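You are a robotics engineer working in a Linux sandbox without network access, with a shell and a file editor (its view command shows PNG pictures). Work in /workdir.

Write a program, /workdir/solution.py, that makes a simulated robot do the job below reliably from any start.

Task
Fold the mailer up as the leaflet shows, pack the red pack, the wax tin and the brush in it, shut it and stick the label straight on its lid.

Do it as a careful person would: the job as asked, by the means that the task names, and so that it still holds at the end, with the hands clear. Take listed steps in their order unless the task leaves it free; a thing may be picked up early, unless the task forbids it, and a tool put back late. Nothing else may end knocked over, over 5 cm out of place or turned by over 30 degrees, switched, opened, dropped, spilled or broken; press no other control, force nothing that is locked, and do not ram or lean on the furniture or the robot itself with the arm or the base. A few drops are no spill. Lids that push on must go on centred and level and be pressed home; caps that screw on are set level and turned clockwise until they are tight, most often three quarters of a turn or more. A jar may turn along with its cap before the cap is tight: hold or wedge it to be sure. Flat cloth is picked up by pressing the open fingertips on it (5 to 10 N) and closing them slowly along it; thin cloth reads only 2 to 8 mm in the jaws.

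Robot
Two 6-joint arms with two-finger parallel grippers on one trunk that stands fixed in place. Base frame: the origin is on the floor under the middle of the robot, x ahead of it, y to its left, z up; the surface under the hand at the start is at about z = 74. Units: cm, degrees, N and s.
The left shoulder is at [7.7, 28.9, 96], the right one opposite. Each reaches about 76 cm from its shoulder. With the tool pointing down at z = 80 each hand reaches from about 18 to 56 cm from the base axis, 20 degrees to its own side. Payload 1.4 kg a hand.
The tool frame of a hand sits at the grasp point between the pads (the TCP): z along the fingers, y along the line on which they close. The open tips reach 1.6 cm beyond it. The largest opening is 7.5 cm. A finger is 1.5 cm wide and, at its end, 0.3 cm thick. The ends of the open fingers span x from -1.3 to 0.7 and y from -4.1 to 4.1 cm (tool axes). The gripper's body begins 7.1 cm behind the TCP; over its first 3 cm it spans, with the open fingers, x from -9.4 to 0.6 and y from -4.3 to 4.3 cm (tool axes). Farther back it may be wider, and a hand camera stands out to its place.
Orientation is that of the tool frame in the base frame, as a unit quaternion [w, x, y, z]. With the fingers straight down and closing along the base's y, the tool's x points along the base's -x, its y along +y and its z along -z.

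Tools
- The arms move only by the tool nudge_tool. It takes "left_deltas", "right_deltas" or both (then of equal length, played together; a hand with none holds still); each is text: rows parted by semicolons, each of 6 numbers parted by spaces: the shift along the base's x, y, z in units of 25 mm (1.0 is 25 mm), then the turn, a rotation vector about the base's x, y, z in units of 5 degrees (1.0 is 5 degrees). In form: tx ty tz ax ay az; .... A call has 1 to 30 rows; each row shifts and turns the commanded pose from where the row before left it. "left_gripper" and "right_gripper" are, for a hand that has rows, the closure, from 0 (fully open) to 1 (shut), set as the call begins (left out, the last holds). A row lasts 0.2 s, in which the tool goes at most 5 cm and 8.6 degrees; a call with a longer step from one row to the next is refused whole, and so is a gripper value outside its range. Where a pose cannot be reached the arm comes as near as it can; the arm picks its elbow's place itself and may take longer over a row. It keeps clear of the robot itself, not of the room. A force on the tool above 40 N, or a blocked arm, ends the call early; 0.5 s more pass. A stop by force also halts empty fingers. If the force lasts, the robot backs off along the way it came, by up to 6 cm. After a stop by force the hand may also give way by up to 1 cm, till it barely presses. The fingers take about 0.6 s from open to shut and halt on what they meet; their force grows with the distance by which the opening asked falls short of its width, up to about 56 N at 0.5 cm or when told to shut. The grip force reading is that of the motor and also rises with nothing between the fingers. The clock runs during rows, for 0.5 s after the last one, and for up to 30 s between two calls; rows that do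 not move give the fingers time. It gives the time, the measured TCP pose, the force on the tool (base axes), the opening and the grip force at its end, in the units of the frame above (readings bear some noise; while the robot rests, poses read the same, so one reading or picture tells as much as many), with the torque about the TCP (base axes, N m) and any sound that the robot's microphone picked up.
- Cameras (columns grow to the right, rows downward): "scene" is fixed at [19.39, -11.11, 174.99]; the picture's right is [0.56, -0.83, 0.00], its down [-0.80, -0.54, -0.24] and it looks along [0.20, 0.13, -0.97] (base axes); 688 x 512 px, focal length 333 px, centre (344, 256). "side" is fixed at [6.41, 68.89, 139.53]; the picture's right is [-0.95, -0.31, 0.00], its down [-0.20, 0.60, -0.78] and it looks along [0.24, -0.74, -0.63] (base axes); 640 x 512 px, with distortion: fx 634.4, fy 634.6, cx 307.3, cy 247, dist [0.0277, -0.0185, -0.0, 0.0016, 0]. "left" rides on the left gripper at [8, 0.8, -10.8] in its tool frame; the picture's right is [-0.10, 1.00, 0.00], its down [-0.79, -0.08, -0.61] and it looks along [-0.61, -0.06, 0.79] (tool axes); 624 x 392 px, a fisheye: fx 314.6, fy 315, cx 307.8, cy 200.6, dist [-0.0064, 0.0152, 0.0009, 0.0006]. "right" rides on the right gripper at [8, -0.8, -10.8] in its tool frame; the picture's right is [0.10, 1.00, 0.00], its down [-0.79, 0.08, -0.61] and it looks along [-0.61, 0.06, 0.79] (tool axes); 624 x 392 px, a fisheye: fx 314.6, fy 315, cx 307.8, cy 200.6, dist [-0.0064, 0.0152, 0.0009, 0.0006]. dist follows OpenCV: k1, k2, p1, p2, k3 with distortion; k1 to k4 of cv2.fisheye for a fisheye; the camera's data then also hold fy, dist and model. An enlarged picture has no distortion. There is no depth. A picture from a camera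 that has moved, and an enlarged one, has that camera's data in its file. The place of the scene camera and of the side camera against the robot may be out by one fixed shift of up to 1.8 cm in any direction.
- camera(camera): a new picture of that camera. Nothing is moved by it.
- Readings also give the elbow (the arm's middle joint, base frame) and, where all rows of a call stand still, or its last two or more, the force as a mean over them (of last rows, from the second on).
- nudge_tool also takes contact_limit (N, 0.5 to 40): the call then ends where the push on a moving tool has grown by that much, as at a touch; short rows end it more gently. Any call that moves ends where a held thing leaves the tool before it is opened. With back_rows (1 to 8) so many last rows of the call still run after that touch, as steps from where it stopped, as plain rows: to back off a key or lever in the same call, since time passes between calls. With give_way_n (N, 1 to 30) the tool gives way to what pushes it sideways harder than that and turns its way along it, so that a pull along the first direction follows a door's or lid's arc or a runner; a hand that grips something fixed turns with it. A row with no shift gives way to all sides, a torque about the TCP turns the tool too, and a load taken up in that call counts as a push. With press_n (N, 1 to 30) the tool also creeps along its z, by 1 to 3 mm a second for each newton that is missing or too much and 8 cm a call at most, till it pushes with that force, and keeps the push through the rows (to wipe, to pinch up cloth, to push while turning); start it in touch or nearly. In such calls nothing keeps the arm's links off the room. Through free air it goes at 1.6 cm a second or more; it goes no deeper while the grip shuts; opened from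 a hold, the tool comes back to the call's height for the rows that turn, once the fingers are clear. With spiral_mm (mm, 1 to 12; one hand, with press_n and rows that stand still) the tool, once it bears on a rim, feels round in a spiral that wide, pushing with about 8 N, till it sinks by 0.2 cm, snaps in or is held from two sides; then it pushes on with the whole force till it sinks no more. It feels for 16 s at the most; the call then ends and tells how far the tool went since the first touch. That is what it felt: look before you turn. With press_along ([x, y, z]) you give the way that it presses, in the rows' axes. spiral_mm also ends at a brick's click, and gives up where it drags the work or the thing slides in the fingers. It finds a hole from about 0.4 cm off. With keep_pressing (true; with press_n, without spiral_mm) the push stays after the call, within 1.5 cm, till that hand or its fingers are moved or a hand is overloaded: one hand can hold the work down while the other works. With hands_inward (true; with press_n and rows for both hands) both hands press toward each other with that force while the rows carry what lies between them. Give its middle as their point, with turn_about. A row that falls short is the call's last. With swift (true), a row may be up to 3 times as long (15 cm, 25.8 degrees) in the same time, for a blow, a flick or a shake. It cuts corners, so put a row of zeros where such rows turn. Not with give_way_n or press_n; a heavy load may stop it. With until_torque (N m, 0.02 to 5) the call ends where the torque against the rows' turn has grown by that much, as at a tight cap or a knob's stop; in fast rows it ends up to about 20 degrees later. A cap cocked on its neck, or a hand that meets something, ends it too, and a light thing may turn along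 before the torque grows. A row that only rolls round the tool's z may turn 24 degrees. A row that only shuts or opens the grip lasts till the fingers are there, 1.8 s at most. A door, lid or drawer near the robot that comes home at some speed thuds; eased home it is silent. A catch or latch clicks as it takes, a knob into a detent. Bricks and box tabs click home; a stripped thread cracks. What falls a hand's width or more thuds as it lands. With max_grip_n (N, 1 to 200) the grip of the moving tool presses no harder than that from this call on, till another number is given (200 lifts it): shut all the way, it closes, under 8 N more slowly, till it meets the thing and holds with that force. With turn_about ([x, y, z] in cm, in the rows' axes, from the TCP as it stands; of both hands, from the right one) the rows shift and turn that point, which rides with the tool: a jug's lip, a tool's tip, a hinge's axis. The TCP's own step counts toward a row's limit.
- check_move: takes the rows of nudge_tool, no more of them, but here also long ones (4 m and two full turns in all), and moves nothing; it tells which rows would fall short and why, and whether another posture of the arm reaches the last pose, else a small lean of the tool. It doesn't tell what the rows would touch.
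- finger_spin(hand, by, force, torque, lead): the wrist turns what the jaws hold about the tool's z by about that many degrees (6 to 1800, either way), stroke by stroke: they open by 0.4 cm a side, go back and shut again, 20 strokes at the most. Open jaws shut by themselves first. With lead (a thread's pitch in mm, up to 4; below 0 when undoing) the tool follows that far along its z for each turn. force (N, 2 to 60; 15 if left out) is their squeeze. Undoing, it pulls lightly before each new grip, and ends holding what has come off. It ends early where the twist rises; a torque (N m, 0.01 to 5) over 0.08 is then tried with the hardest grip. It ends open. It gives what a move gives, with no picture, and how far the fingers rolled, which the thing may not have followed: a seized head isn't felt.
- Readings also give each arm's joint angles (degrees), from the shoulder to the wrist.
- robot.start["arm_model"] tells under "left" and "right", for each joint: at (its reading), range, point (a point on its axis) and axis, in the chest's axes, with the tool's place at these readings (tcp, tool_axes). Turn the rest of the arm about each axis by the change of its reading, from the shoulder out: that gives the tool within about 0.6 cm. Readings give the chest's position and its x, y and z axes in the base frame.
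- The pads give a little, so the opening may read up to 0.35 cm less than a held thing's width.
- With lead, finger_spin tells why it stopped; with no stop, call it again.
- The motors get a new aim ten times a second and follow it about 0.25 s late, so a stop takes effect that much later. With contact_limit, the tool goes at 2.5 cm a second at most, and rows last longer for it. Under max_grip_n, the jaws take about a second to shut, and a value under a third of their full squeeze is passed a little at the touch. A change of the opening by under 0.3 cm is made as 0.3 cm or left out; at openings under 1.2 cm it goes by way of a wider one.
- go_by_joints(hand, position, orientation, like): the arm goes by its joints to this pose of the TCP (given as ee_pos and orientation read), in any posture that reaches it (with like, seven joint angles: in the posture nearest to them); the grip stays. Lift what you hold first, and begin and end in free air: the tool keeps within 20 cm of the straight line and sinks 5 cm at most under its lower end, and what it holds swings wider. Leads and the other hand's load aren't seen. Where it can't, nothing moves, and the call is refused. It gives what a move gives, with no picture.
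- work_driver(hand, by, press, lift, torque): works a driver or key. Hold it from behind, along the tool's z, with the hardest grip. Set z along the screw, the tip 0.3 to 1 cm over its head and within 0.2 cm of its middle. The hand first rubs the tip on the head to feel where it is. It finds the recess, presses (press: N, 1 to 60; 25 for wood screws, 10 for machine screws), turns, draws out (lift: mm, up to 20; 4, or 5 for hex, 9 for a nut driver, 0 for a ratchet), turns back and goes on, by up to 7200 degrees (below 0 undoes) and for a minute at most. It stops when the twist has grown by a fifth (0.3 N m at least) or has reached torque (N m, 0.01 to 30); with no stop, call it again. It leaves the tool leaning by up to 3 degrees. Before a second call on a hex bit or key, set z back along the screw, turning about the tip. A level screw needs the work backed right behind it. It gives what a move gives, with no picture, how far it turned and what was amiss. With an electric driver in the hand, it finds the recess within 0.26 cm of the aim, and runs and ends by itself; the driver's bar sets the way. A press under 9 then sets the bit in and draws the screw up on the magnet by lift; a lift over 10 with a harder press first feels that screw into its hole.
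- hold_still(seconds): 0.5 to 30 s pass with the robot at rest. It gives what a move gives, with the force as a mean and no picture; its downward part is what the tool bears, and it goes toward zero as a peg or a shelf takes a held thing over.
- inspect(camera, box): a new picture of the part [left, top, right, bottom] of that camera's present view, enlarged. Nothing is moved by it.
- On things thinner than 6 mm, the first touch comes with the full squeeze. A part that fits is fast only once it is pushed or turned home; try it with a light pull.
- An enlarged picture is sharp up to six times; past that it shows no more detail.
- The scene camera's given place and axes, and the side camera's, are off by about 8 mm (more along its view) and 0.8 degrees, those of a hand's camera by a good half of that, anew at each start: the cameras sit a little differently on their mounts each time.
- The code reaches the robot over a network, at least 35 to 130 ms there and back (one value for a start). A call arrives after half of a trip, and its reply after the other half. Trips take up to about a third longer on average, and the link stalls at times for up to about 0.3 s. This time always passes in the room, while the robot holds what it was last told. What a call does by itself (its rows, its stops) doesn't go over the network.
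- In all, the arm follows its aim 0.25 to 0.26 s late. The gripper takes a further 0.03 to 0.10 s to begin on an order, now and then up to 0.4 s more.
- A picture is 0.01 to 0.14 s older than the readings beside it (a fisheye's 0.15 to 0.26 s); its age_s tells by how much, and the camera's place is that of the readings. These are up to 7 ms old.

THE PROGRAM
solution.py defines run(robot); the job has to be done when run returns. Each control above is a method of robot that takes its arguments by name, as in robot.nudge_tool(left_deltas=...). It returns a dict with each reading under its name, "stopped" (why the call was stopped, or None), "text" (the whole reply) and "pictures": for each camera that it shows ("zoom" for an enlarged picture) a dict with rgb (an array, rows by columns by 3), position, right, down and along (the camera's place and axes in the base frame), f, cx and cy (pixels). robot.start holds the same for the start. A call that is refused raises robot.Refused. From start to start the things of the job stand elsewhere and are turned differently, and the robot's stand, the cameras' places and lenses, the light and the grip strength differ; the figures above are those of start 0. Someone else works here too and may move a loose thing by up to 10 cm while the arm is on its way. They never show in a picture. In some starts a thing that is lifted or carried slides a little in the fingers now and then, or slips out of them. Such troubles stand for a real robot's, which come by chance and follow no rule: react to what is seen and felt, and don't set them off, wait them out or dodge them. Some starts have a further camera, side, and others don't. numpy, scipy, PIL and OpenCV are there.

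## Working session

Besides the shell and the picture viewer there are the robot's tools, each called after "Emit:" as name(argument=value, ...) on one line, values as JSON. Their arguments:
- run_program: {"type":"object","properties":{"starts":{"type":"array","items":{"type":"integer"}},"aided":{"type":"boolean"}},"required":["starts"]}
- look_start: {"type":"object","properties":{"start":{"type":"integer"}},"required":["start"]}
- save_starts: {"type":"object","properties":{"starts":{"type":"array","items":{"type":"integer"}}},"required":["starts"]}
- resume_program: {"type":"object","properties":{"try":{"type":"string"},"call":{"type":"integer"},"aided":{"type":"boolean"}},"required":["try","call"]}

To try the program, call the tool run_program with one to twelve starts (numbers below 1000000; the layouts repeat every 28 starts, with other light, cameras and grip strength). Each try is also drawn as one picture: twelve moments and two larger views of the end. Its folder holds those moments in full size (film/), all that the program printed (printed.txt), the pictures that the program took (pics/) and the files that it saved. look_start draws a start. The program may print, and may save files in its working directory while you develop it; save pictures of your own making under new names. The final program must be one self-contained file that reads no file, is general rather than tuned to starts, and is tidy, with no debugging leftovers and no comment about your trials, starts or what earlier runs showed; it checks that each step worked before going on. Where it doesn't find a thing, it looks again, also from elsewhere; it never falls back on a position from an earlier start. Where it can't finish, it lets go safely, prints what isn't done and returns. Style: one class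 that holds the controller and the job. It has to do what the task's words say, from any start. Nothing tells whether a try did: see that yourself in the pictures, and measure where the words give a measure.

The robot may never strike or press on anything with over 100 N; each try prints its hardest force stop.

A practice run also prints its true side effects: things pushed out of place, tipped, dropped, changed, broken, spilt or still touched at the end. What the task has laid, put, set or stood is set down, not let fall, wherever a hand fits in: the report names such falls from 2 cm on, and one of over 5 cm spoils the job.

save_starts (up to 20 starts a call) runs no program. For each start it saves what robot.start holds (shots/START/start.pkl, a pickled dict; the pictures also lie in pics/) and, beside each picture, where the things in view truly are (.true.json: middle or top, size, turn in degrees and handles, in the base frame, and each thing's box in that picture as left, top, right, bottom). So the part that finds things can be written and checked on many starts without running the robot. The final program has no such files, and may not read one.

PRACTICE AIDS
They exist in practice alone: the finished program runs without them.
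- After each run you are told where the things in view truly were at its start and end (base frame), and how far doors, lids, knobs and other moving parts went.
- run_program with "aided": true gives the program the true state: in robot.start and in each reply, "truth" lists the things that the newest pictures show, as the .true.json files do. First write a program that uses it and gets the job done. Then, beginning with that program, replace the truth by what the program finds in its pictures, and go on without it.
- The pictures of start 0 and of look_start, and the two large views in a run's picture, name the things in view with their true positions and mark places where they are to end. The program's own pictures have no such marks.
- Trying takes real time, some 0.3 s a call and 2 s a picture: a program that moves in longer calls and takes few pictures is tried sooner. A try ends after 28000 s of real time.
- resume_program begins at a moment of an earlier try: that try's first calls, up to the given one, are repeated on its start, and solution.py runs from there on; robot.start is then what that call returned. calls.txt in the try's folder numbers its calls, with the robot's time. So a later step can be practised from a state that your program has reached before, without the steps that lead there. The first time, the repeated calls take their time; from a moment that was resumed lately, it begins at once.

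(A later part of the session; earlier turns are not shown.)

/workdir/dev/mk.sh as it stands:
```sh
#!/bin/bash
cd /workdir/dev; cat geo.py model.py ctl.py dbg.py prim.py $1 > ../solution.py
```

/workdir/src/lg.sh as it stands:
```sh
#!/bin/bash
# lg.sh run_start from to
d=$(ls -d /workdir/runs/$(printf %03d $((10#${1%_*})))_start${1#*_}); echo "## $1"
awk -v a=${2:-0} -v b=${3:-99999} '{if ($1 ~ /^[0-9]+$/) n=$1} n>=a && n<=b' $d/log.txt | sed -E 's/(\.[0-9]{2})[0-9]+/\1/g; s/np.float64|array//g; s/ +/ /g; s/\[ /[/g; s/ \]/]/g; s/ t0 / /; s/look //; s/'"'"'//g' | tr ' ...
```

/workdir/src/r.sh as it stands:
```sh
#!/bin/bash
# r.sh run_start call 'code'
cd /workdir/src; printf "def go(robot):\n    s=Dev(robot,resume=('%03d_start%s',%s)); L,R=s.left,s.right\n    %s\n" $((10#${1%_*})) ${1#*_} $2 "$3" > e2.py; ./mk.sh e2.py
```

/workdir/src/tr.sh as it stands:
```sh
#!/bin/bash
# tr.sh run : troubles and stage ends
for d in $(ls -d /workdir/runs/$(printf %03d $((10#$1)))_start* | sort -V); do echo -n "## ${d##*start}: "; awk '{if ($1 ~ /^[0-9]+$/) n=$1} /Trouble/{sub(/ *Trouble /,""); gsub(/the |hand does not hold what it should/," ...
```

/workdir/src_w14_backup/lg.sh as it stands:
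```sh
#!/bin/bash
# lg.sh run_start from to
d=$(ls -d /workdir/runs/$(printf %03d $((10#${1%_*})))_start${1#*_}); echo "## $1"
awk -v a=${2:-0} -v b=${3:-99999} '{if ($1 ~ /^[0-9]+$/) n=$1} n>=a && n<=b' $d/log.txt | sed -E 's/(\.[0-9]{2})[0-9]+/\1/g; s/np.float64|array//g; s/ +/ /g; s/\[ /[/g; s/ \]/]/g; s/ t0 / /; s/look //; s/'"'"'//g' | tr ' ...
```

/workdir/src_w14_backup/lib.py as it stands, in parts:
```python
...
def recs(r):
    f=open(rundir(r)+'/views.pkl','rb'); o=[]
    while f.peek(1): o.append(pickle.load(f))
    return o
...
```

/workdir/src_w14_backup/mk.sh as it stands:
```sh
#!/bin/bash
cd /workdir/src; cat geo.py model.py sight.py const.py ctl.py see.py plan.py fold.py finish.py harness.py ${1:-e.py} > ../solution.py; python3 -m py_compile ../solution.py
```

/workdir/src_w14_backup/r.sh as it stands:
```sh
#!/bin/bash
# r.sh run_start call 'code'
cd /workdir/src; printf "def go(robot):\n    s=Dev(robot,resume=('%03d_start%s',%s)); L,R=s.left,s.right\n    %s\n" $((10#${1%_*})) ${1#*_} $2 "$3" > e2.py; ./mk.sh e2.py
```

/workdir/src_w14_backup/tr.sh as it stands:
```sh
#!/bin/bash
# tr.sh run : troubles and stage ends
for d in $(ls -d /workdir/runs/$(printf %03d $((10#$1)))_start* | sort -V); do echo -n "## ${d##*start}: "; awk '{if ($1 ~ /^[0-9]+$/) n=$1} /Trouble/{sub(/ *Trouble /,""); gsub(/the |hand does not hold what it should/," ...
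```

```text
truly, at the start (base frame, cm): mailer middle [29.3, 11.1, 74.1], turned -94.0 degrees; red pack middle [28.3, -23.1, 74.8], turned 91.0 degrees; mailer inside top [29.7, 11.1, 74.3], turned -94.0 degrees; wax tin middle [39.1, -20.2, 74.8], turned -173.0 degrees; brush middle [51.8, -11.4, 74.9], turned 115.0 degrees; label middle [34.2, 45.2, 81.5], turned -87.0 degrees; mailer left back ear middle [38.7, 22.5, 74.1], turned to 0.0 degrees (shut 90.0, open 0.0); mailer back wall middle [38.1, 10.6, 74.1], turned to -0.0 degrees (shut 90.0, open 0.0); mailer left outer wall middle [30.1, 24.1, 74.1], turned to -0.0 degrees (shut 90.0, open 0.0); mailer left wall top middle [30.3, 27.6, 74.1], turned to 0.0 degrees (shut 90.0, open 0.0); mailer left lid wing middle [47.4, 21.0, 74.1], turned to 0.0 degrees (shut 90.0, open 0.0); mailer lid middle [46.7, 10.0, 74.1], turned to -0.0 degrees (shut 90.0, open 0.0); mailer right wall top middle [28.2, -5.3, 74.1], turned to 0.0 degrees (shut 90.0, open 0.0); mailer left inner wall middle [30.6, 31.0, 74.1], turned to 0.0 degrees (shut 90.0, open 0.0); mailer right inner wall middle [28.0, -8.7, 74.1], turned to 0.0 degrees (shut 90.0, open 0.0); mailer right outer wall middle [28.5, -1.8, 74.1], turned to -0.0 degrees (shut 90.0, open 0.0)
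truly, at the end (base frame, cm): mailer middle [44.4, -6.0, 74.1], turned -112.0 degrees; red pack middle [46.1, -0.9, 75.1], turned 70.0 degrees; mailer inside top [44.8, -6.1, 74.3], turned -112.0 degrees; wax tin middle [45.1, -5.8, 75.1], turned 105.0 degrees; brush middle [42.8, -10.5, 75.2], turned 67.0 degrees; label middle [44.7, -6.1, 80.4], turned -110.0 degrees; label feeder middle [38.2, 45.4, 77.7], turned -87.0 degrees; mailer right wall top middle [40.9, -14.8, 80.5], turned to 87.0 degrees (shut 90.0, open 0.0); mailer right outer wall middle [40.8, -15.1, 77.3], turned to 89.6 degrees (shut 90.0, open 0.0); mailer right back ear middle [43.8, -16.0, 77.1], turned to 89.6 degrees (shut 90.0, open 0.0); mailer right inner wall middle [41.1, -14.5, 77.4], turned to 92.3 degrees (shut 90.0, open 0.0); mailer right front ear middle [38.0, -13.6, 77.2], turned to 89.8 degrees (shut 90.0, open 0.0); mailer right lid wing middle [41.5, -13.6, 78.0], turned to 103.2 degrees (shut 90.0, open 0.0); mailer lid middle [44.5, -6.0, 80.2], turned to 91.2 degrees (shut 90.0, open 0.0); mailer back wall middle [49.6, -8.0, 77.3], turned to 91.2 degrees (shut 90.0, open 0.0); mailer tuck flap middle [39.4, -4.0, 77.2], turned to 88.4 degrees (shut 90.0, open 0.0)
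truly, parts that move: mailer left back ear turns from 90 (shut) to 0 (open) degrees: 0 at the start, 0 to 170 on the way, 89.5 at the end; mailer back wall turns from 90 (shut) to 0 (open) degrees: -0 at the start, -0 to 91.2 on the way, 91.2 at the end; mailer left outer wall turns from 90 (shut) to 0 (open) degrees: -0 at the start, -0 to 90.5 on the way, 89.6 at the end; mailer left wall top turns from 90 (shut) to 0 (open) degrees: 0 at the start, 0 to 99.4 on the way, 92.9 at the end; mailer left lid wing turns from 90 (shut) to 0 (open) degrees: 0 at the start, 0 to 172 on the way, 97.7 at the end; mailer lid turns from 90 (shut) to 0 (open) degrees: -0 at the start, -0.8 to 91.4 on the way, 91.2 at the end; mailer right wall top turns from 90 (shut) to 0 (open) degrees: 0 at the start, 0 to 94.6 on the way, 87 at the end; mailer left inner wall turns from 90 (shut) to 0 (open) degrees: 0 at the start, 0 to 100.3 on the way, 86.4 at the end
801 1709
{'nudge_tool': 1449.1, 'camera': 114.9, 'inspect': 28.2, 'go_by_joints': 43.1} 64

start 36: the program ran to its end; ended at 1882 s after 1089 calls; force stops 0; side effects: none; picture: runs/137_start36/film.png
truly, at the start (base frame, cm): mailer middle [31.3, -2.1, 74.1], turned -85.0 degrees; red pack middle [41.9, -36.7, 74.8], turned -30.0 degrees; mailer inside top [31.7, -2.1, 74.3], turned -85.0 degrees; wax tin middle [25.7, -36.4, 74.8], turned -136.0 degrees; brush middle [49.5, -27.4, 74.9], turned 27.0 degrees; label middle [33.0, 30.7, 81.5], turned -91.0 degrees; mailer front wall middle [22.6, -2.8, 74.1], turned to 0.0 degrees (shut 90.0, open 0.0); mailer right inner wall middle [32.9, -22.0, 74.1], turned to 0.0 degrees (shut 90.0, open 0.0); mailer left outer wall middle [30.3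, 10.8, 74.1], turned to -0.0 degrees (shut 90.0, open 0.0); mailer left front ear middle [21.7, 9.1, 74.1], turned to -0.0 degrees (shut 90.0, open 0.0); mailer right wall top middle [32.6, -18.6, 74.1], turned to 0.0 degrees (shut 90.0, open 0.0); mailer left wall top middle [30.0, 14.3, 74.1], turned to 0.0 degrees (shut 90.0, open 0.0); mailer back wall middle [40.1, -1.4, 74.1], turned to -0.0 degrees (shut 90.0, open 0.0); mailer left back ear middle [39.0, 10.5, 74.1], turned to 0.0 degrees (shut 90.0, open 0.0); mailer right outer wall middle [32.3, -15.1, 74.1], turned to -0.0 degrees (shut 90.0, open 0.0); mailer left inner wall middle [29.7, 17.7, 74.1], turned to 0.0 degrees (shut 90.0, open 0.0)
truly, at the end (base frame, cm): mailer middle [42.2, -6.6, 74.1], turned -91.0 degrees; red pack middle [42.6, -1.1, 75.1], turned -90.0 degrees; wax tin middle [42.6, -5.9, 75.1], turned 153.0 degrees; brush middle [41.9, -11.5, 75.2], turned 89.0 degrees; label middle [42.5, -6.9, 80.4], turned -92.0 degrees; label feeder middle [37.0, 30.6, 77.7], turned -91.0 degrees; mailer right wall top middle [42.1, -16.1, 80.5], turned to 80.1 degrees (shut 90.0, open 0.0); mailer right front ear middle [38.9, -16.1, 77.2], turned to 89.5 degrees (shut 90.0, open 0.0); mailer right outer wall middle [42.1, -16.4, 77.3], turned to 89.6 degrees (shut 90.0, open 0.0); mailer right inner wall middle [42.1, -15.7, 77.5], turned to 99.1 degrees (shut 90.0, open 0.0); mailer right lid wing middle [42.2, -14.8, 78.0], turned to 103.3 degrees (shut 90.0, open 0.0); mailer lid middle [42.3, -6.6, 80.2], turned to 91.2 degrees (shut 90.0, open 0.0); mailer front wall middle [36.5, -6.5, 77.3], turned to 89.2 degrees (shut 90.0, open 0.0); mailer tuck flap middle [36.8, -6.5, 77.2],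 turned to 88.3 degrees (shut 90.0, open 0.0); mailer left wall top middle [42.3, 2.9, 80.5], turned to 83.2 degrees (shut 90.0, open 0.0); mailer back wall middle [47.8, -6.7, 77.3], turned to 91.2 degrees (shut 90.0, open 0.0)
truly, parts that move: mailer front wall turns from 90 (shut) to 0 (open) degrees: 0 at the start, 0 to 140.9 on the way, 89.2 at the end; mailer right inner wall turns from 90 (shut) to 0 (open) degrees: 0 at the start, -0.1 to 106.7 on the way, 99.1 at the end; mailer left outer wall turns from 90 (shut) to 0 (open) degrees: -0 at the start, -0.2 to 90.5 on the way, 89.6 at the end; mailer left front ear turns from 90 (shut) to 0 (open) degrees: -0 at the start, -12.5 to 172 on the way, 89.5 at the end; mailer right wall top turns from 90 (shut) to 0 (open) degrees: 0 at the start, 0 to 86.9 on the way, 80.1 at the end; mailer left wall top turns from 90 (shut) to 0 (open) degrees: 0 at the start, -0.1 to 98.5 on the way, 83.2 at the end; mailer back wall turns from 90 (shut) to 0 (open) degrees: -0 at the start, -0 to 91.2 on the way, 91.2 at the end; mailer left back ear turns from 90 (shut) to 0 (open) degrees: 0 at the start, 0 to 171.9 on the way, 89.5 at the end
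1089 2329
{'nudge_tool': 1965.2, 'camera': 154.9, 'inspect': 42.9, 'go_by_joints': 74.5, 'tr': 1} 75

start 41: the program ran to its end; ended at 1248 s after 719 calls; force stops 0; side effects: none; picture: runs/137_start41/film.png
truly, at the start (base frame, cm): mailer middle [38.2, 1.7, 74.1], turned -63.0 degrees; red pack middle [37.6, -28.2, 74.8], turned 65.0 degrees; mailer inside top [38.6, 1.8, 74.3], turned -63.0 degrees; wax tin middle [50.3, -29.4, 74.8], turned -32.0 degrees; brush middle [62.6, -26.1, 74.9], turned 84.0 degrees; label middle [56.5, 32.0, 81.5], turned -54.0 degrees; mailer left outer wall middle [32.3, 13.2, 74.1], turned to -0.0 degrees (shut 90.0, open 0.0); mailer left front ear middle [25.1, 8.4, 74.1], turned to -0.0 degrees (shut 90.0, open 0.0); mailer left wall top middle [30.7, 16.3, 74.1], turned to 0.0 degrees (shut 90.0, open 0.0); mailer front wall middle [30.4, -2.3, 74.1], turned to 0.0 degrees (shut 90.0, open 0.0); mailer left inner wall middle [29.2, 19.4, 74.1], turned to 0.0 degrees (shut 90.0, open 0.0); mailer left back ear middle [40.5, 16.3, 74.1], turned to 0.0 degrees (shut 90.0, open 0.0); mailer back wall middle [46.1, 5.7, 74.1], turned to -0.0 degrees (shut 90.0, open 0.0); mailer left lid wing middle [48.8, 19.4, 74.1], turned to 0.0 degrees (shut 90.0, open 0.0); mailer right front ear middle [36.0, -13.0, 74.1], turned to -0.0 degrees (shut 90.0, open 0.0); mailer right outer wall middle [44.2, -9.9, 74.1], turned to -0.0 degrees (shut 90.0, open 0.0)
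truly, at the end (base frame, cm): mailer middle [39.7, -7.3, 74.1], turned -86.0 degrees; red pack middle [39.6, -2.0, 75.1], turned 91.0 degrees; mailer inside top [40.1, -7.3, 74.3], turned -86.0 degrees; brush middle [40.5, -12.1, 75.2], turned 94.0 degrees; label middle [39.9, -7.1, 80.4], turned -85.0 degrees; mailer right wall top middle [40.4, -16.8, 80.5], turned to 81.9 degrees (shut 90.0, open 0.0); mailer right front ear middle [37.3, -17.0, 77.2], turned to 89.5 degrees (shut 90.0, open 0.0); mailer right outer wall middle [40.5, -17.1, 77.3], turned to 89.6 degrees (shut 90.0, open 0.0); mailer right inner wall middle [40.4, -16.4, 77.4], turned to 97.4 degrees (shut 90.0, open 0.0); mailer right lid wing middle [40.4, -15.4, 78.0], turned to 103.2 degrees (shut 90.0, open 0.0); mailer right back ear middle [43.5, -16.6, 77.1], turned to 89.5 degrees (shut 90.0, open 0.0); label feeder middle [59.7, 34.4, 77.7], turned -54.0 degrees; mailer lid middle [39.8, -7.3, 80.2], turned to 91.2 degrees (shut 90.0, open 0.0); mailer front wall middle [34.1, -7.7, 77.3], turned to 89.2 degrees (shut 90.0, open 0.0); mailer tuck flap middle [34.4, -7.7, 77.2], turned to 88.4 degrees (shut 90.0, open 0.0); mailer left wall top middle [39.0, 2.2, 80.5], turned to 80.6 degrees (shut 90.0, open 0.0)
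truly, parts that move: mailer left outer wall turns from 90 (shut) to 0 (open) degrees: -0 at the start, -0.1 to 90.4 on the way, 89.6 at the end; mailer left front ear turns from 90 (shut) to 0 (open) degrees: -0 at the start, -33.7 to 172 on the way, 89.5 at the end; mailer left wall top turns from 90 (shut) to 0 (open) degrees: 0 at the start, 0 to 98.4 on the way, 80.6 at the end; mailer front wall turns from 90 (shut) to 0 (open) degrees: 0 at the start, 0 to 148.3 on the way, 89.2 at the end; mailer left inner wall turns from 90 (shut) to 0 (open) degrees: 0 at the start, 0 to 107.5 on the way, 98.7 at the end; mailer left back ear turns from 90 (shut) to 0 (open) degrees: 0 at the start, 0 to 170.5 on the way, 89.5 at the end; mailer back wall turns from 90 (shut) to 0 (open) degrees: -0 at the start, -0 to 91.2 on the way, 91.2 at the end; mailer left lid wing turns from 90 (shut) to 0 (open) degrees: 0 at the start, 0 to 172 on the way, 98 at the end
719 1561
{'nudge_tool': 1334.4, 'camera': 103.4, 'inspect': 25.1, 'go_by_joints': 39.2} 47

start 42: the program ran to its end; ended at 1762 s after 1013 calls; force stops 0; side effects: none; picture: runs/137_start42/film.png
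truly, at the start (base frame, cm): mailer middle [27.2, 16.4, 74.1], turned -111.0 degrees; red pack middle [52.1, -19.0, 74.8], turned 16.0 degrees; mailer inside top [27.6, 16.3, 74.3], turned -111.0 degrees; wax tin middle [34.4, -13.0, 74.8], turned -175.0 degrees; brush middle [42.8, -9.8, 74.9], turned -169.0 degrees; label middle [32.1, 49.1, 81.5], turned -57.0 degrees; mailer left outer wall middle [31.8, 28.6, 74.1], turned to -0.0 degrees (shut 90.0, open 0.0); mailer left back ear middle [39.5, 24.6, 74.1], turned to 0.0 degrees (shut 90.0, open 0.0); mailer left wall top middle [33.0, 31.9, 74.1], turned to 0.0 degrees (shut 90.0, open 0.0); mailer back wall middle [35.5, 13.3, 74.1], turned to -0.0 degrees (shut 90.0, open 0.0); mailer left front ear middle [23.3, 30.7, 74.1], turned to -0.0 degrees (shut 90.0, open 0.0); mailer left inner wall middle [34.2, 35.1, 74.1], turned to 0.0 degrees (shut 90.0, open 0.0); mailer front wall middle [19.0, 19.5, 74.1], turned to 0.0 degrees (shut 90.0, open 0.0); mailer left lid wing middle [47.4, 20.6, 74.1], turned to 0.0 degrees (shut 90.0, open 0.0); mailer lid middle [43.5, 10.3, 74.1], turned to -0.0 degrees (shut 90.0, open 0.0); mailer right outer wall middle [22.7, 4.3, 74.1], turned to -0.0 degrees (shut 90.0, open 0.0)
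truly, at the end (base frame, cm): mailer middle [41.2, -5.0, 74.1], turned -90.0 degrees; red pack middle [41.2, 0.3, 75.1], turned 92.0 degrees; wax tin middle [41.5, -4.5, 75.1], turned 134.0 degrees; brush middle [40.8, -9.7, 75.2], turned 90.0 degrees; label middle [41.7, -4.6, 80.4], turned -89.0 degrees; label feeder middle [35.5, 51.2, 77.7], turned -57.0 degrees; mailer right wall top middle [41.2, -14.5, 80.5], turned to 86.2 degrees (shut 90.0, open 0.0); mailer right front ear middle [38.1, -14.5, 77.2], turned to 89.5 degrees (shut 90.0, open 0.0); mailer right outer wall middle [41.2, -14.8, 77.3], turned to 89.6 degrees (shut 90.0, open 0.0); mailer right inner wall middle [41.2, -14.1, 77.4], turned to 93.1 degrees (shut 90.0, open 0.0); mailer right lid wing middle [41.3, -13.1, 78.0], turned to 103.3 degrees (shut 90.0, open 0.0); mailer right back ear middle [44.3, -14.5, 77.1], turned to 89.5 degrees (shut 90.0, open 0.0); mailer lid middle [41.3, -5.0, 80.2], turned to 91.2 degrees (shut 90.0, open 0.0); mailer left wall top middle [41.3, 4.6, 80.5], turned to 84.9 degrees (shut 90.0, open 0.0); mailer front wall middle [35.6, -5.0, 77.3], turned to 89.2 degrees (shut 90.0, open 0.0); mailer tuck flap middle [35.9, -5.0, 77.2], turned to 88.4 degrees (shut 90.0, open 0.0)
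truly, parts that move: mailer left outer wall turns from 90 (shut) to 0 (open) degrees: -0 at the start, -0.1 to 90.5 on the way, 89.6 at the end; mailer left back ear turns from 90 (shut) to 0 (open) degrees: 0 at the start, 0 to 167.7 on the way, 89.5 at the end; mailer left wall top turns from 90 (shut) to 0 (open) degrees: 0 at the start, -0.1 to 99.6 on the way, 84.9 at the end; mailer back wall turns from 90 (shut) to 0 (open) degrees: -0 at the start, -0.1 to 91.2 on the way, 91.2 at the end; mailer left front ear turns from 90 (shut) to 0 (open) degrees: -0 at the start, -36.8 to 172 on the way, 89.5 at the end; mailer left inner wall turns from 90 (shut) to 0 (open) degrees: 0 at the start, 0 to 104.8 on the way, 94.4 at the end; mailer front wall turns from 90 (shut) to 0 (open) degrees: 0 at the start, 0 to 149.2 on the way, 89.2 at the end; mailer left lid wing turns from 90 (shut) to 0 (open) degrees: 0 at the start, 0 to 172 on the way, 97.8 at the end
1013 2171
{'nudge_tool': 1829.2, 'camera': 143.9, 'tr': 2, 'inspect': 34.8, 'go_by_joints': 66.6} 76

start 44: the program ran to its end; ended at 1432 s after 798 calls; force stops 0; side effects: none; picture: runs/137_start44/film.png
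truly, at the start (base frame, cm): mailer middle [37.0, -2.8, 74.1], turned -85.0 degrees; red pack middle [53.8, -33.6, 74.8], turned -20.0 degrees; mailer inside top [37.4, -2.7, 74.3], turned -85.0 degrees; wax tin middle [41.9, -31.0, 74.8], turned -118.0 degrees; brush middle [43.6, -39.8, 74.9], turned 23.0 degrees; label middle [43.7, 33.6, 81.5], turned -69.0 degrees; mailer left front ear middle [27.3, 8.4, 74.1], turned to -0.0 degrees (shut 90.0, open 0.0); mailer left outer wall middle [35.8, 10.2, 74.1], turned to -0.0 degrees (shut 90.0, open 0.0); mailer front wall middle [28.2, -3.6, 74.1], turned to 0.0 degrees (shut 90.0, open 0.0); mailer left wall top middle [35.5, 13.6, 74.1], turned to 0.0 degrees (shut 90.0, open 0.0); mailer left inner wall middle [35.2, 17.1, 74.1], turned to 0.0 degrees (shut 90.0, open 0.0); mailer left back ear middle [44.5, 9.9, 74.1], turned to 0.0 degrees (shut 90.0, open 0.0); mailer back wall middle [45.8, -2.0, 74.1], turned to -0.0 degrees (shut 90.0, open 0.0); mailer right front ear middle [29.4, -15.5, 74.1], turned to -0.0 degrees (shut 90.0, open 0.0); mailer right outer wall middle [38.1, -15.7, 74.1], turned to -0.0 degrees (shut 90.0, open 0.0); mailer left lid wing middle [53.4, 9.7, 74.1], turned to 0.0 degrees (shut 90.0, open 0.0)
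truly, at the end (base frame, cm): mailer middle [41.1, -3.3, 74.1], turned -88.0 degrees; red pack middle [41.0, 2.0, 75.1], turned -87.0 degrees; mailer inside top [41.5, -3.2, 74.3], turned -88.0 degrees; wax tin middle [41.2, -2.8, 75.1], turned -54.0 degrees; brush middle [41.0, -8.1, 75.2], turned 91.0 degrees; label middle [41.7, -3.2, 80.5], turned -88.0 degrees; label feeder middle [47.5, 35.0, 77.7], turned -69.0 degrees; mailer right wall top middle [41.3, -12.8, 80.5], turned to 86.8 degrees (shut 90.0, open 0.0); mailer right front ear middle [38.1, -12.9, 77.2], turned to 89.5 degrees (shut 90.0, open 0.0); mailer right outer wall middle [41.3, -13.1, 77.3], turned to 89.6 degrees (shut 90.0, open 0.0); mailer right inner wall middle [41.3, -12.4, 77.4], turned to 92.5 degrees (shut 90.0, open 0.0); mailer right lid wing middle [41.4, -11.4, 78.0], turned to 103.2 degrees (shut 90.0, open 0.0); mailer right back ear middle [44.4, -12.7, 77.1], turned to 89.5 degrees (shut 90.0, open 0.0); mailer left wall top middle [40.8, 6.3, 80.5], turned to 80.7 degrees (shut 90.0, open 0.0); mailer left front ear middle [37.6, 6.2, 77.2], turned to 89.5 degrees (shut 90.0, open 0.0); mailer left outer wall middle [40.8, 6.6, 77.3], turned to 89.6 degrees (shut 90.0, open 0.0)
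truly, parts that move: mailer left front ear turns from 90 (shut) to 0 (open) degrees: -0 at the start, -47 to 172 on the way, 89.5 at the end; mailer left outer wall turns from 90 (shut) to 0 (open) degrees: -0 at the start, -0 to 90.4 on the way, 89.6 at the end; mailer front wall turns from 90 (shut) to 0 (open) degrees: 0 at the start, 0 to 151.7 on the way, 89.2 at the end; mailer left wall top turns from 90 (shut) to 0 (open) degrees: 0 at the start, 0 to 99.4 on the way, 80.7 at the end; mailer left inner wall turns from 90 (shut) to 0 (open) degrees: 0 at the start, 0 to 110.3 on the way, 98.5 at the end; mailer left back ear turns from 90 (shut) to 0 (open) degrees: 0 at the start, 0 to 170.8 on the way, 89.5 at the end; mailer back wall turns from 90 (shut) to 0 (open) degrees: -0 at the start, -0 to 91.2 on the way, 91.2 at the end; mailer right front ear turns from 90 (shut) to 0 (open) degrees: -0 at the start, -47 to 172 on the way, 89.5 at the end
798 1779
{'nudge_tool': 1505.3, 'camera': 121.8, 'inspect': 32.4, 'go_by_joints': 46.7} 59

start 49: the program ran to its end; ended at 1317 s after 763 calls; force stops 0; side effects: none; picture: runs/137_start49/film.png
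truly, at the start (base frame, cm): mailer middle [37.6, 8.9, 74.1], turned -116.0 degrees; red pack middle [53.5, -22.2, 74.8], turned 12.0 degrees; mailer inside top [38.0, 8.7, 74.3], turned -116.0 degrees; wax tin middle [36.9, -20.5, 74.8], turned -5.0 degrees; brush middle [25.3, -22.8, 74.9], turned 103.0 degrees; label middle [49.2, 37.7, 81.5], turned -97.0 degrees; mailer right inner wall middle [28.8, -9.0, 74.1], turned to 0.0 degrees (shut 90.0, open 0.0); mailer right wall top middle [30.3, -5.9, 74.1], turned to 0.0 degrees (shut 90.0, open 0.0); mailer right back ear middle [40.1, -5.7, 74.1], turned to 0.0 degrees (shut 90.0, open 0.0); mailer right outer wall middle [31.8, -2.8, 74.1], turned to -0.0 degrees (shut 90.0, open 0.0); mailer right lid wing middle [48.4, -8.8, 74.1], turned to 0.0 degrees (shut 90.0, open 0.0); mailer front wall middle [29.8, 12.8, 74.1], turned to 0.0 degrees (shut 90.0, open 0.0); mailer left front ear middle [35.2, 23.5, 74.1], turned to -0.0 degrees (shut 90.0, open 0.0); mailer right front ear middle [24.5, 2.0, 74.1], turned to -0.0 degrees (shut 90.0, open 0.0); mailer left outer wall middle [43.4, 20.5, 74.1], turned to -0.0 degrees (shut 90.0, open 0.0); mailer left wall top middle [45.0, 23.6, 74.1], turned to 0.0 degrees (shut 90.0, open 0.0)
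truly, at the end (base frame, cm): mailer middle [40.7, -5.5, 74.1], turned -85.0 degrees; red pack middle [40.1, -0.4, 75.1], turned 96.0 degrees; mailer inside top [41.1, -5.5, 74.3], turned -85.0 degrees; brush middle [40.6, -10.4, 75.2], turned 94.0 degrees; label middle [40.7, -5.2, 80.4], turned -86.0 degrees; label feeder middle [53.2, 37.2, 77.7], turned -97.0 degrees; mailer right wall top middle [41.5, -15.0, 80.5], turned to 81.9 degrees (shut 90.0, open 0.0); mailer right front ear middle [38.4, -15.3, 77.2], turned to 89.5 degrees (shut 90.0, open 0.0); mailer right outer wall middle [41.6, -15.3, 77.3], turned to 89.6 degrees (shut 90.0, open 0.0); mailer right inner wall middle [41.5, -14.6, 77.4], turned to 97.4 degrees (shut 90.0, open 0.0); mailer right lid wing middle [41.5, -13.7, 78.0], turned to 103.2 degrees (shut 90.0, open 0.0); mailer right back ear middle [44.6, -14.7, 77.1], turned to 89.5 degrees (shut 90.0, open 0.0); mailer lid middle [40.7, -5.5, 80.2], turned to 91.3 degrees (shut 90.0, open 0.0); mailer front wall middle [35.0, -6.0, 77.3], turned to 89.3 degrees (shut 90.0, open 0.0); mailer tuck flap middle [35.3, -6.0, 77.2], turned to 88.3 degrees (shut 90.0, open 0.0); mailer left wall top middle [39.8, 4.0, 80.5], turned to 80.3 degrees (shut 90.0, open 0.0)
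truly, parts that move: mailer right inner wall turns from 90 (shut) to 0 (open) degrees: 0 at the start, 0 to 109.2 on the way, 97.4 at the end; mailer right wall top turns from 90 (shut) to 0 (open) degrees: 0 at the start, -0.1 to 99 on the way, 81.9 at the end; mailer right back ear turns from 90 (shut) to 0 (open) degrees: 0 at the start, 0 to 171.4 on the way, 89.5 at the end; mailer right outer wall turns from 90 (shut) to 0 (open) degrees: -0 at the start, -0 to 90.4 on the way, 89.6 at the end; mailer right lid wing turns from 90 (shut) to 0 (open) degrees: 0 at the start, 0 to 172 on the way, 103.2 at the end; mailer front wall turns from 90 (shut) to 0 (open) degrees: 0 at the start, 0 to 145.6 on the way, 89.3 at the end; mailer left front ear turns from 90 (shut) to 0 (open) degrees: -0 at the start, -25.3 to 172 on the way, 89.5 at the end; mailer right front ear turns from 90 (shut) to 0 (open) degrees: -0 at the start, -25.3 to 172 on the way, 89.5 at the end
763 1687
{'nudge_tool': 1428.2, 'camera': 119.1, 'tr': 1, 'inspect': 28.4, 'go_by_joints': 44.0} 49

start 50: the program ran to its end; ended at 1285 s after 721 calls; force stops 0; side effects: none; picture: runs/137_start50/film.png
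truly, at the start (base frame, cm): mailer middle [31.2, 8.6, 74.1], turned -83.0 degrees; red pack middle [46.2, -12.9, 74.8], turned 59.0 degrees; mailer inside top [31.6, 8.6, 74.3], turned -83.0 degrees; wax tin middle [41.7, -23.3, 74.8], turned -41.0 degrees; brush middle [66.6, -11.0, 74.9], turned 88.0 degrees; label middle [38.3, 40.2, 81.5], turned -92.0 degrees; mailer left outer wall middle [29.6, 21.5, 74.1], turned to -0.0 degrees (shut 90.0, open 0.0); mailer left front ear middle [21.1, 19.4, 74.1], turned to -0.0 degrees (shut 90.0, open 0.0); mailer left wall top middle [29.2, 24.9, 74.1], turned to 0.0 degrees (shut 90.0, open 0.0); mailer left back ear middle [38.3, 21.5, 74.1], turned to 0.0 degrees (shut 90.0, open 0.0); mailer front wall middle [22.5, 7.5, 74.1], turned to -0.0 degrees (shut 90.0, open 0.0); mailer back wall middle [39.9, 9.6, 74.1], turned to -0.0 degrees (shut 90.0, open 0.0); mailer left inner wall middle [28.7, 28.3, 74.1], turned to 0.0 degrees (shut 90.0, open 0.0); mailer left lid wing middle [47.2, 21.6, 74.1], turned to 0.0 degrees (shut 90.0, open 0.0); mailer lid middle [48.5, 10.7, 74.1], turned to -0.0 degrees (shut 90.0, open 0.0); mailer right outer wall middle [32.8, -4.3, 74.1], turned to -0.0 degrees (shut 90.0, open 0.0)
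truly, at the end (base frame, cm): mailer middle [40.8, -4.6, 74.1], turned -90.0 degrees; brush middle [40.8, -9.5, 75.2], turned 90.0 degrees; label middle [41.2, -4.7, 80.4], turned -87.0 degrees; label feeder middle [42.3, 40.1, 77.7], turned -92.0 degrees; mailer right wall top middle [40.9, -14.1, 80.5], turned to 81.3 degrees (shut 90.0, open 0.0); mailer right front ear middle [37.7, -14.1, 77.2], turned to 89.5 degrees (shut 90.0, open 0.0); mailer right outer wall middle [40.9, -14.4, 77.3], turned to 89.6 degrees (shut 90.0, open 0.0); mailer right inner wall middle [40.9, -13.7, 77.5], turned to 98.0 degrees (shut 90.0, open 0.0); mailer right lid wing middle [41.0, -12.7, 78.0], turned to 103.3 degrees (shut 90.0, open 0.0); mailer right back ear middle [44.0, -14.1, 77.1], turned to 89.5 degrees (shut 90.0, open 0.0); mailer left wall top middle [40.8, 5.0, 80.5], turned to 80.6 degrees (shut 90.0, open 0.0); mailer left front ear middle [37.6, 4.9, 77.2], turned to 89.5 degrees (shut 90.0, open 0.0); mailer left outer wall middle [40.8, 5.3, 77.3], turned to 89.6 degrees (shut 90.0, open 0.0); mailer lid middle [40.9, -4.6, 80.2], turned to 91.2 degrees (shut 90.0, open 0.0); mailer front wall middle [35.1, -4.6, 77.3], turned to 89.2 degrees (shut 90.0, open 0.0); mailer tuck flap middle [35.4, -4.6, 77.2], turned to 88.4 degrees (shut 90.0, open 0.0)
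truly, parts that move: mailer left outer wall turns from 90 (shut) to 0 (open) degrees: -0 at the start, -0 to 90.5 on the way, 89.6 at the end; mailer left front ear turns from 90 (shut) to 0 (open) degrees: -0 at the start, -45 to 172 on the way, 89.5 at the end; mailer left wall top turns from 90 (shut) to 0 (open) degrees: 0 at the start, 0 to 99.6 on the way, 80.6 at the end; mailer left back ear turns from 90 (shut) to 0 (open) degrees: 0 at the start, 0 to 167.7 on the way, 89.5 at the end; mailer front wall turns from 90 (shut) to 0 (open) degrees: -0 at the start, -0 to 151.3 on the way, 89.2 at the end; mailer back wall turns from 90 (shut) to 0 (open) degrees: -0 at the start, -0 to 91.2 on the way, 91.2 at the end; mailer left inner wall turns from 90 (shut) to 0 (open) degrees: 0 at the start, 0 to 109.3 on the way, 98.7 at the end; mailer left lid wing turns from 90 (shut) to 0 (open) degrees: 0 at the start, 0 to 172 on the way, 97.9 at the end
721 1617
{'nudge_tool': 1370.9, 'camera': 106.1, 'inspect': 24.5, 'go_by_joints': 43.2} 55

start 52: the program ran to its end; ended at 1329 s after 775 calls; force stops 0; side effects: none; picture: runs/137_start52/film.png
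truly, at the start (base frame, cm): mailer middle [29.9, 1.1, 74.1], turned -86.0 degrees; red pack middle [40.4, -26.3, 74.8], turned 82.0 degrees; mailer inside top [30.3, 1.1, 74.3], turned -86.0 degrees; wax tin middle [48.4, -21.0, 74.8], turned -97.0 degrees; brush middle [62.2, -14.6, 74.9], turned 41.0 degrees; label middle [48.5, 38.0, 81.5], turned -58.0 degrees; mailer left outer wall middle [29.0, 14.0, 74.1], turned to -0.0 degrees (shut 90.0, open 0.0); mailer left wall top middle [28.8, 17.5, 74.1], turned to 0.0 degrees (shut 90.0, open 0.0); mailer right inner wall middle [31.3, -18.8, 74.1], turned to 0.0 degrees (shut 90.0, open 0.0); mailer right wall top middle [31.1, -15.4, 74.1], turned to 0.0 degrees (shut 90.0, open 0.0); mailer left inner wall middle [28.5, 20.9, 74.1], turned to 0.0 degrees (shut 90.0, open 0.0); mailer left back ear middle [37.7, 13.6, 74.1], turned to 0.0 degrees (shut 90.0, open 0.0); mailer right outer wall middle [30.8, -11.9, 74.1], turned to -0.0 degrees (shut 90.0, open 0.0); mailer left front ear middle [20.5, 12.4, 74.1], turned to -0.0 degrees (shut 90.0, open 0.0); mailer right back ear middle [39.4, -10.3, 74.1], turned to 0.0 degrees (shut 90.0, open 0.0); mailer back wall middle [38.7, 1.7, 74.1], turned to -0.0 degrees (shut 90.0, open 0.0)
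truly, at the end (base frame, cm): mailer middle [42.1, -6.4, 74.1], turned -89.0 degrees; red pack middle [42.1, -0.9, 75.1], turned 91.0 degrees; mailer inside top [42.5, -6.3, 74.3], turned -89.0 degrees; brush middle [41.8, -11.1, 75.2], turned 91.0 degrees; label middle [42.6, -6.0, 80.4], turned -88.0 degrees; label feeder middle [52.0, 40.2, 77.7], turned -58.0 degrees; mailer right wall top middle [42.3, -15.9, 80.5], turned to 85.2 degrees (shut 90.0, open 0.0); mailer right front ear middle [39.1, -15.9, 77.2], turned to 89.5 degrees (shut 90.0, open 0.0); mailer right outer wall middle [42.3, -16.2, 77.3], turned to 89.6 degrees (shut 90.0, open 0.0); mailer right inner wall middle [42.3, -15.5, 77.4], turned to 94.2 degrees (shut 90.0, open 0.0); mailer right lid wing middle [42.3, -14.5, 78.0], turned to 103.2 degrees (shut 90.0, open 0.0); mailer right back ear middle [45.4, -15.8, 77.1], turned to 89.5 degrees (shut 90.0, open 0.0); mailer lid middle [42.2, -6.4, 80.2], turned to 91.2 degrees (shut 90.0, open 0.0); mailer front wall middle [36.4, -6.4, 77.3], turned to 89.2 degrees (shut 90.0, open 0.0); mailer tuck flap middle [36.7, -6.4, 77.2], turned to 88.4 degrees (shut 90.0, open 0.0); mailer left wall top middle [42.0, 3.2, 80.5], turned to 83.6 degrees (shut 90.0, open 0.0)
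truly, parts that move: mailer left outer wall turns from 90 (shut) to 0 (open) degrees: -0 at the start, -0 to 90.5 on the way, 89.6 at the end; mailer left wall top turns from 90 (shut) to 0 (open) degrees: 0 at the start, 0 to 98.2 on the way, 83.6 at the end; mailer right inner wall turns from 90 (shut) to 0 (open) degrees: 0 at the start, 0 to 102.8 on the way, 94.2 at the end; mailer right wall top turns from 90 (shut) to 0 (open) degrees: 0 at the start, 0 to 98.1 on the way, 85.2 at the end; mailer left inner wall turns from 90 (shut) to 0 (open) degrees: 0 at the start, 0 to 106.8 on the way, 95.7 at the end; mailer left back ear turns from 90 (shut) to 0 (open) degrees: 0 at the start, 0 to 170.4 on the way, 89.5 at the end; mailer right outer wall turns from 90 (shut) to 0 (open) degrees: -0 at the start, -0.1 to 90.6 on the way, 89.6 at the end; mailer left front ear turns from 90 (shut) to 0 (open) degrees: -0 at the start, -21.9 to 172 on the way, 89.5 at the end
775 1667
{'nudge_tool': 1407.9, 'camera': 111.6, 'inspect': 26.7, 'go_by_joints': 44.9, 'tr': 1} 54

start 55: the program ran to its end; ended at 2211 s after 1184 calls; force stops 0; side effects: none; picture: runs/137_start55/film.png
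truly, at the start (base frame, cm): mailer middle [22.6, -0.6, 74.1], turned -102.0 degrees; red pack middle [35.1, -27.8, 74.8], turned -4.0 degrees; mailer inside top [23.0, -0.7, 74.3], turned -102.0 degrees; wax tin middle [53.1, -28.6, 74.8], turned 108.0 degrees; brush middle [49.2, -19.1, 74.9], turned 30.0 degrees; label middle [40.6, 26.7, 81.5], turned -72.0 degrees; mailer right lid wing middle [37.5, -14.9, 74.1], turned to 0.0 degrees (shut 90.0, open 0.0); mailer left outer wall middle [25.2, 12.2, 74.1], turned to -0.0 degrees (shut 90.0, open 0.0); mailer back wall middle [31.2, -2.3, 74.1], turned to -0.0 degrees (shut 90.0, open 0.0); mailer left back ear middle [33.5, 9.4, 74.1], turned to 0.0 degrees (shut 90.0, open 0.0); mailer right back ear middle [28.7, -14.1, 74.1], turned to 0.0 degrees (shut 90.0, open 0.0); mailer left wall top middle [25.9, 15.6, 74.1], turned to 0.0 degrees (shut 90.0, open 0.0); mailer front wall middle [14.0, 1.2, 74.1], turned to 0.0 degrees (shut 90.0, open 0.0); mailer left front ear middle [16.5, 12.9, 74.1], turned to -0.0 degrees (shut 90.0, open 0.0); mailer left inner wall middle [26.6, 18.9, 74.1], turned to 0.0 degrees (shut 90.0, open 0.0); mailer left lid wing middle [41.9, 6.7, 74.1], turned to 0.0 degrees (shut 90.0, open 0.0)
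truly, at the end (base frame, cm): mailer middle [40.5, -13.5, 74.2], turned -101.0 degrees; red pack middle [61.2, -35.9, 74.8], turned -96.0 degrees; mailer inside top [40.9, -13.6, 74.3], turned -101.0 degrees; wax tin middle [65.1, -45.9, 74.8], turned 107.0 degrees; brush middle [53.0, -45.9, 74.9], turned 72.0 degrees; label middle [31.5, 22.6, 74.0], turned -75.0 degrees; mailer right lid wing middle [44.5, -25.5, 86.0], turned to 0.0 degrees (shut 90.0, open 0.0); mailer right wall top middle [38.8, -22.9, 80.4], turned to 92.9 degrees (shut 90.0, open 0.0); label feeder middle [44.4, 28.0, 77.7], turned -72.0 degrees; mailer right outer wall middle [38.7, -23.2, 77.3], turned to 89.6 degrees (shut 90.0, open 0.0); mailer right front ear middle [35.8, -22.3, 77.1], turned to 89.5 degrees (shut 90.0, open 0.0); mailer right inner wall middle [38.9, -22.5, 77.3], turned to 86.4 degrees (shut 90.0, open 0.0); mailer right back ear middle [42.0, -23.5, 77.2], turned to 89.5 degrees (shut 90.0, open 0.0); mailer tuck flap middle [46.9, -14.7, 94.2], turned to 0.0 degrees (shut 90.0, open 0.0); mailer lid middle [46.5, -14.6, 85.9], turned to -0.6 degrees (shut 90.0, open 0.0); mailer front wall middle [35.0, -12.5, 77.3], turned to 91.2 degrees (shut 90.0, open 0.0)
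truly, parts that move: mailer right lid wing turns from 90 (shut) to 0 (open) degrees: 0 at the start, -0.1 to 0 on the way, 0 at the end; mailer left outer wall turns from 90 (shut) to 0 (open) degrees: -0 at the start, -0.9 to 12.8 on the way, 0 at the end; mailer back wall turns from 90 (shut) to 0 (open) degrees: -0 at the start, -0 to 88.1 on the way, 88.1 at the end; mailer left back ear turns from 90 (shut) to 0 (open) degrees: 0 at the start, -0.1 to 172 on the way, 85 at the end; mailer right back ear turns from 90 (shut) to 0 (open) degrees: 0 at the start, 0 to 170.5 on the way, 89.5 at the end; mailer left wall top turns from 90 (shut) to 0 (open) degrees: 0 at the start, 0 to 38.2 on the way, 36.3 at the end; mailer front wall turns from 90 (shut) to 0 (open) degrees: 0 at the start, 0 to 148.5 on the way, 91.2 at the end; mailer left front ear turns from 90 (shut) to 0 (open) degrees: -0 at the start, -31.6 to 118.4 on the way, 66.1 at the end
Stopped: the left side is not locked. Not done: folding the mailer, packing it, shutting it, labelling it.
1184 3180
{'nudge_tool': 2794.0, 'camera': 118.6, 'inspect': 35.3, 'go_by_joints': 134.4, 'tr': 14} 79
```

```bash
cd /workdir/src; ./tr.sh 137 | sed -E 's/[0-9]+ (MEASURING|FINDING|PACKING|SHUTTING)\|//g' | cut -c1-420; ./lg.sh 137_55 89 760
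```

```text
## 28: 646 FOLDING|936 LABELLING|
## 33: 525 FOLDING|799 LABELLING|
## 36: 578 front wall did not give way step|823 FOLDING|1087 LABELLING|
## 41: 468 FOLDING|716 LABELLING|
## 42:  no clear way for left arm to [30. 25. 86.] travel|61 label feeder was not found retry|772 FOLDING|1010 LABELLING|
## 44: 525 FOLDING|796 LABELLING|
## 49:  right arm cannot reach [45. 5. 87.] travel|513 FOLDING|760 LABELLING|
## 50: 476 FOLDING|719 LABELLING|
## 52: 319 no clear way for left arm to [32. 17. 85.] travel|526 FOLDING|773 LABELLING|
## 55: 688 left seat_tabs|714 left seat_tabs|756 left seat_tabs|800 left seat_tabs|807 left side is not locked fold_left_side|854 left seat_tabs|896 left seat_tabs|930 left seat_tabs|972 left seat_tabs|979 left side is not locked fold_left_side|1034 left seat_tabs|1077 left seat_tabs|1119 left seat_tabs|1174 left side is not locked fold_left_side|
## 57: 612 left arm cannot reach [ 36. -16. 85.] [ 58. 70..go|776 FOLDING|1026 LABELLING|
## 79: 648 FOLDING|690 right carry_item|938 LABELLING|
## 137_55
89 DONE finding the things|93 there red pack 0.9 [0. 0.1]|95 table [-0.3 -0. -0.1]|98 held right 4.41|103 held right 4.41|109 there brush 0.68 [-0.5 0.]|111 table [-0.2 0. -0.3]|114 held right 3.31|120 held right 3.31|138 slid [32. -8.3 0.]|143 [29.7 -8.4 4.1] |151 touch -0.75 -0.61 0.24|152 nip left back ear -0.54|161 [29.5 -8. 3.1] LBE=14|175 [29.5 -8. 3.1] LBE=95|184 touch -0.75 -0.72 0.26|185 nip right back ear -0.78|194 [29.2 -8.3 4.1] RBE=14|205 slid [32. -5.7 0.]|210 [30.8 -7.2 7.1] |224 [30.7 -7.1 7.1] RBE=93|238 slid [34. -1.7 0.]|243 [32. -3.9 8.1] |255 slid [34. -2.02 0.]|260 [35.1 -3. 1.1] |268 [35.1 -3. 1.1] |271 level 7.23|271 held left 0.22|280 [34.9 -2.9 2.1] BW=20 LBE=88|289 [34.9 -2.9 2.1] |293 level 31.78|293 held left 0.22|302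 [35. -2.8 1.1] BW=33|315 slid [40. -6.3 0.]|320 [40.8 -6. 1.1] |328 touch -0.75 -0.57 0.16|329 nip front wall -0.44|338 [40.9 -6. 2.1] BW=31 FW=4|347 slid [35.7 -3.77 0.]|352 [37.5 -4.2 1.1] |360 [37.5 -4.2 1.1] |363 level 34.73|363 held left 0.22|372 [37.4 -4.1 1.1] BW=37|383 slid [40. -5.78 0.]|388 [41.6 -5.7 5.1] |394 there wax tin 0.77 [0.1 0.]|396 table [-0.3 0.2 -0.3]|399 held right 4.9|404 held right 4.9|414 touch -1.0 -0.85 0.16|415 nip front wall -0.75|424 [42. -5.9 6.1] BW=34 FW=8|431 touch -0.5 -0.23 0.13|433 touch -0.71 -0.50 0.12|434 nip front wall -0.46|443 [42.1 -5.7 7.1] FW=17|452 slid [38.7 -4.03 0.]|457 [40.6 -4.8 2.1] |485 [42.3 -3.2 -3.9] FW=81|508 [42.9 -2.6 -3.9] BW=32 FW=88 LFE=-11 RFE=-11|514 held right 0.23|519 held left 0.59|528 [43.6 -2.6 -3.9] LFE=68 LFE?95/68|536 slid [38.7 -6.3 0.]|541 [41. -5.2 1.1] LFE?95/68|547 held left 0.25|552 held right 0.49|561 [42.1 -5.2 1.1] RFE=98 LFE?95/68|567 [42.1 -5.2 1.1] LFE?95/68|572 level 24.69|572 held left 0.22|578 [41.8 -5.1 2.1] BW=64 LFE?95/68|583 level 50.0|583 held right 0.22|590 [41.7 -5.2 0.1] BW=87 RBE=87 LFE?95/68|590 miss 88 0|597 held left 0.22|604 [41.5 -5.3 1.1] FW=92 LFE=73 LFE?95/73|627 held right 1.85|628 squeezed 1.94|630 SOUND heard: click, click|637 [41.2 -5. 1.1] FW=88 LBE=91 LFE=68 RBE=90 RFE=90 RIW=95 ROW=90 RWT=84 LFE?95/68|644 [41.2 -5. 1.1] LFE?95/68|648 held right 0.86|653 [39.5 -15.4 -8.9] t1 s0.83|672 held left 0.72|673 squeezed 0.29|680 held left 0.7|681 squeezed 0.29|688 held left 0.59| Trouble the left hand does not hold what it should seat_tabs|695 [39.4 -15.1 -9.9] LWT=31|714 held left 0.04| Trouble the left hand does not hold what it should seat_tabs|721 [39.2 -15.4 -8.9] LFE=52|740 held left 0.7|741 squeezed 0.31|748 held left 0.68|749 squeezed 0.29|756 held left 0.59|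 Trouble the left hand does not hold what it should seat_tabs|
```

```bash
cd /workdir/src; ./r.sh 137_55 508 'Dev.PEEK=False; trace(s,("scene","left")); s.fold_front_ear(L)'; cd ../runs; grep -h -B1 -E "look.* [LR]FE=(9[4-9]|10.|[4-7].)( |$)" 13[0257]_*/log.txt | grep -A1 held | grep -v "^--" | sed -E 's/^[0-9]+ //; s/look.*([LR]FE=[0-9]+).*/\1/; s/held (l|r)[a-z]+ //' | paste - - | sort | uniq -c | awk '{printf "%s:%s x%s | ",$2,$3,$1}'; cd ../src; python3 - <<'E'
from lib import *
last=None
for d in recs('137_55'):
    t=d['truth'].get('label')
    if t and t['centre']!=last: last=t['centre']; print(d['n'],last)
    if 'label' in d['fresh'] and last[2]>81: ok=d['n']
print(ok)
E
```

```text
0.2:RFE=100 x1 | 0.2:RFE=98 x1 | 0.22:LFE=73 x1 | 0.41:RFE=98 x1 | 0.43:LFE=98 x1 | 0.44:LFE=98 x2 | 0.44:RFE=98 x2 | 0.45:RFE=97 x1 | 0.46:LFE=97 x1 | 0.46:RFE=98 x2 | 0.48:LFE=98 x1 | 0.48:RFE=97 x1 | 0.48:RFE=98 x2 | 0.49:LFE=98 x6 | 0.49:RFE=98 x2 | 0.5:LFE=98 x4 | 0.5:LFE=99 x1 | 0.5:RFE=98 x4 | 0.5:RFE=99 x1 | 0.51:LFE=98 x4 | 0.51:RFE=98 x1 | 0.52:LFE=99 x1 | 0.52:RFE=97 x2 | 0.52:RFE=98 x1 | 0.52:RFE=99 x1 | 0.53:LFE=97 x2 | 0.53:LFE=98 x4 | 0.53:RFE=97 x1 | 0.53:RFE=98 x5 | 0.54:LFE=98 x4 | 0.54:RFE=98 x2 | 0.55:LFE=98 x7 | 0.55:RFE=97 x1 | 0.55:RFE=98 x3 | 0.55:RFE=99 x1 | 0.56:LFE=97 x1 | 0.56:LFE=98 x3 | 0.56:RFE=98 x3 | 0.57:RFE=98 x1 | 0.58:LFE=98 x2 | 0.58:RFE=98 x2 | 0.59:LFE=68 x1 | 0.59:RFE=98 x1 | 0.6:LFE=98 x1 | 0.6:RFE=97 x1 | 0.6:RFE=99 x1 | 0.61:RFE=97 x1 | 0.61:RFE=98 x2 | 0.62:LFE=98 x1 | 0.65:RFE=98 x1 | 3 [40.6, 26.7, 81.5]
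526 [31.5, 22.6, 74.0]
508
```

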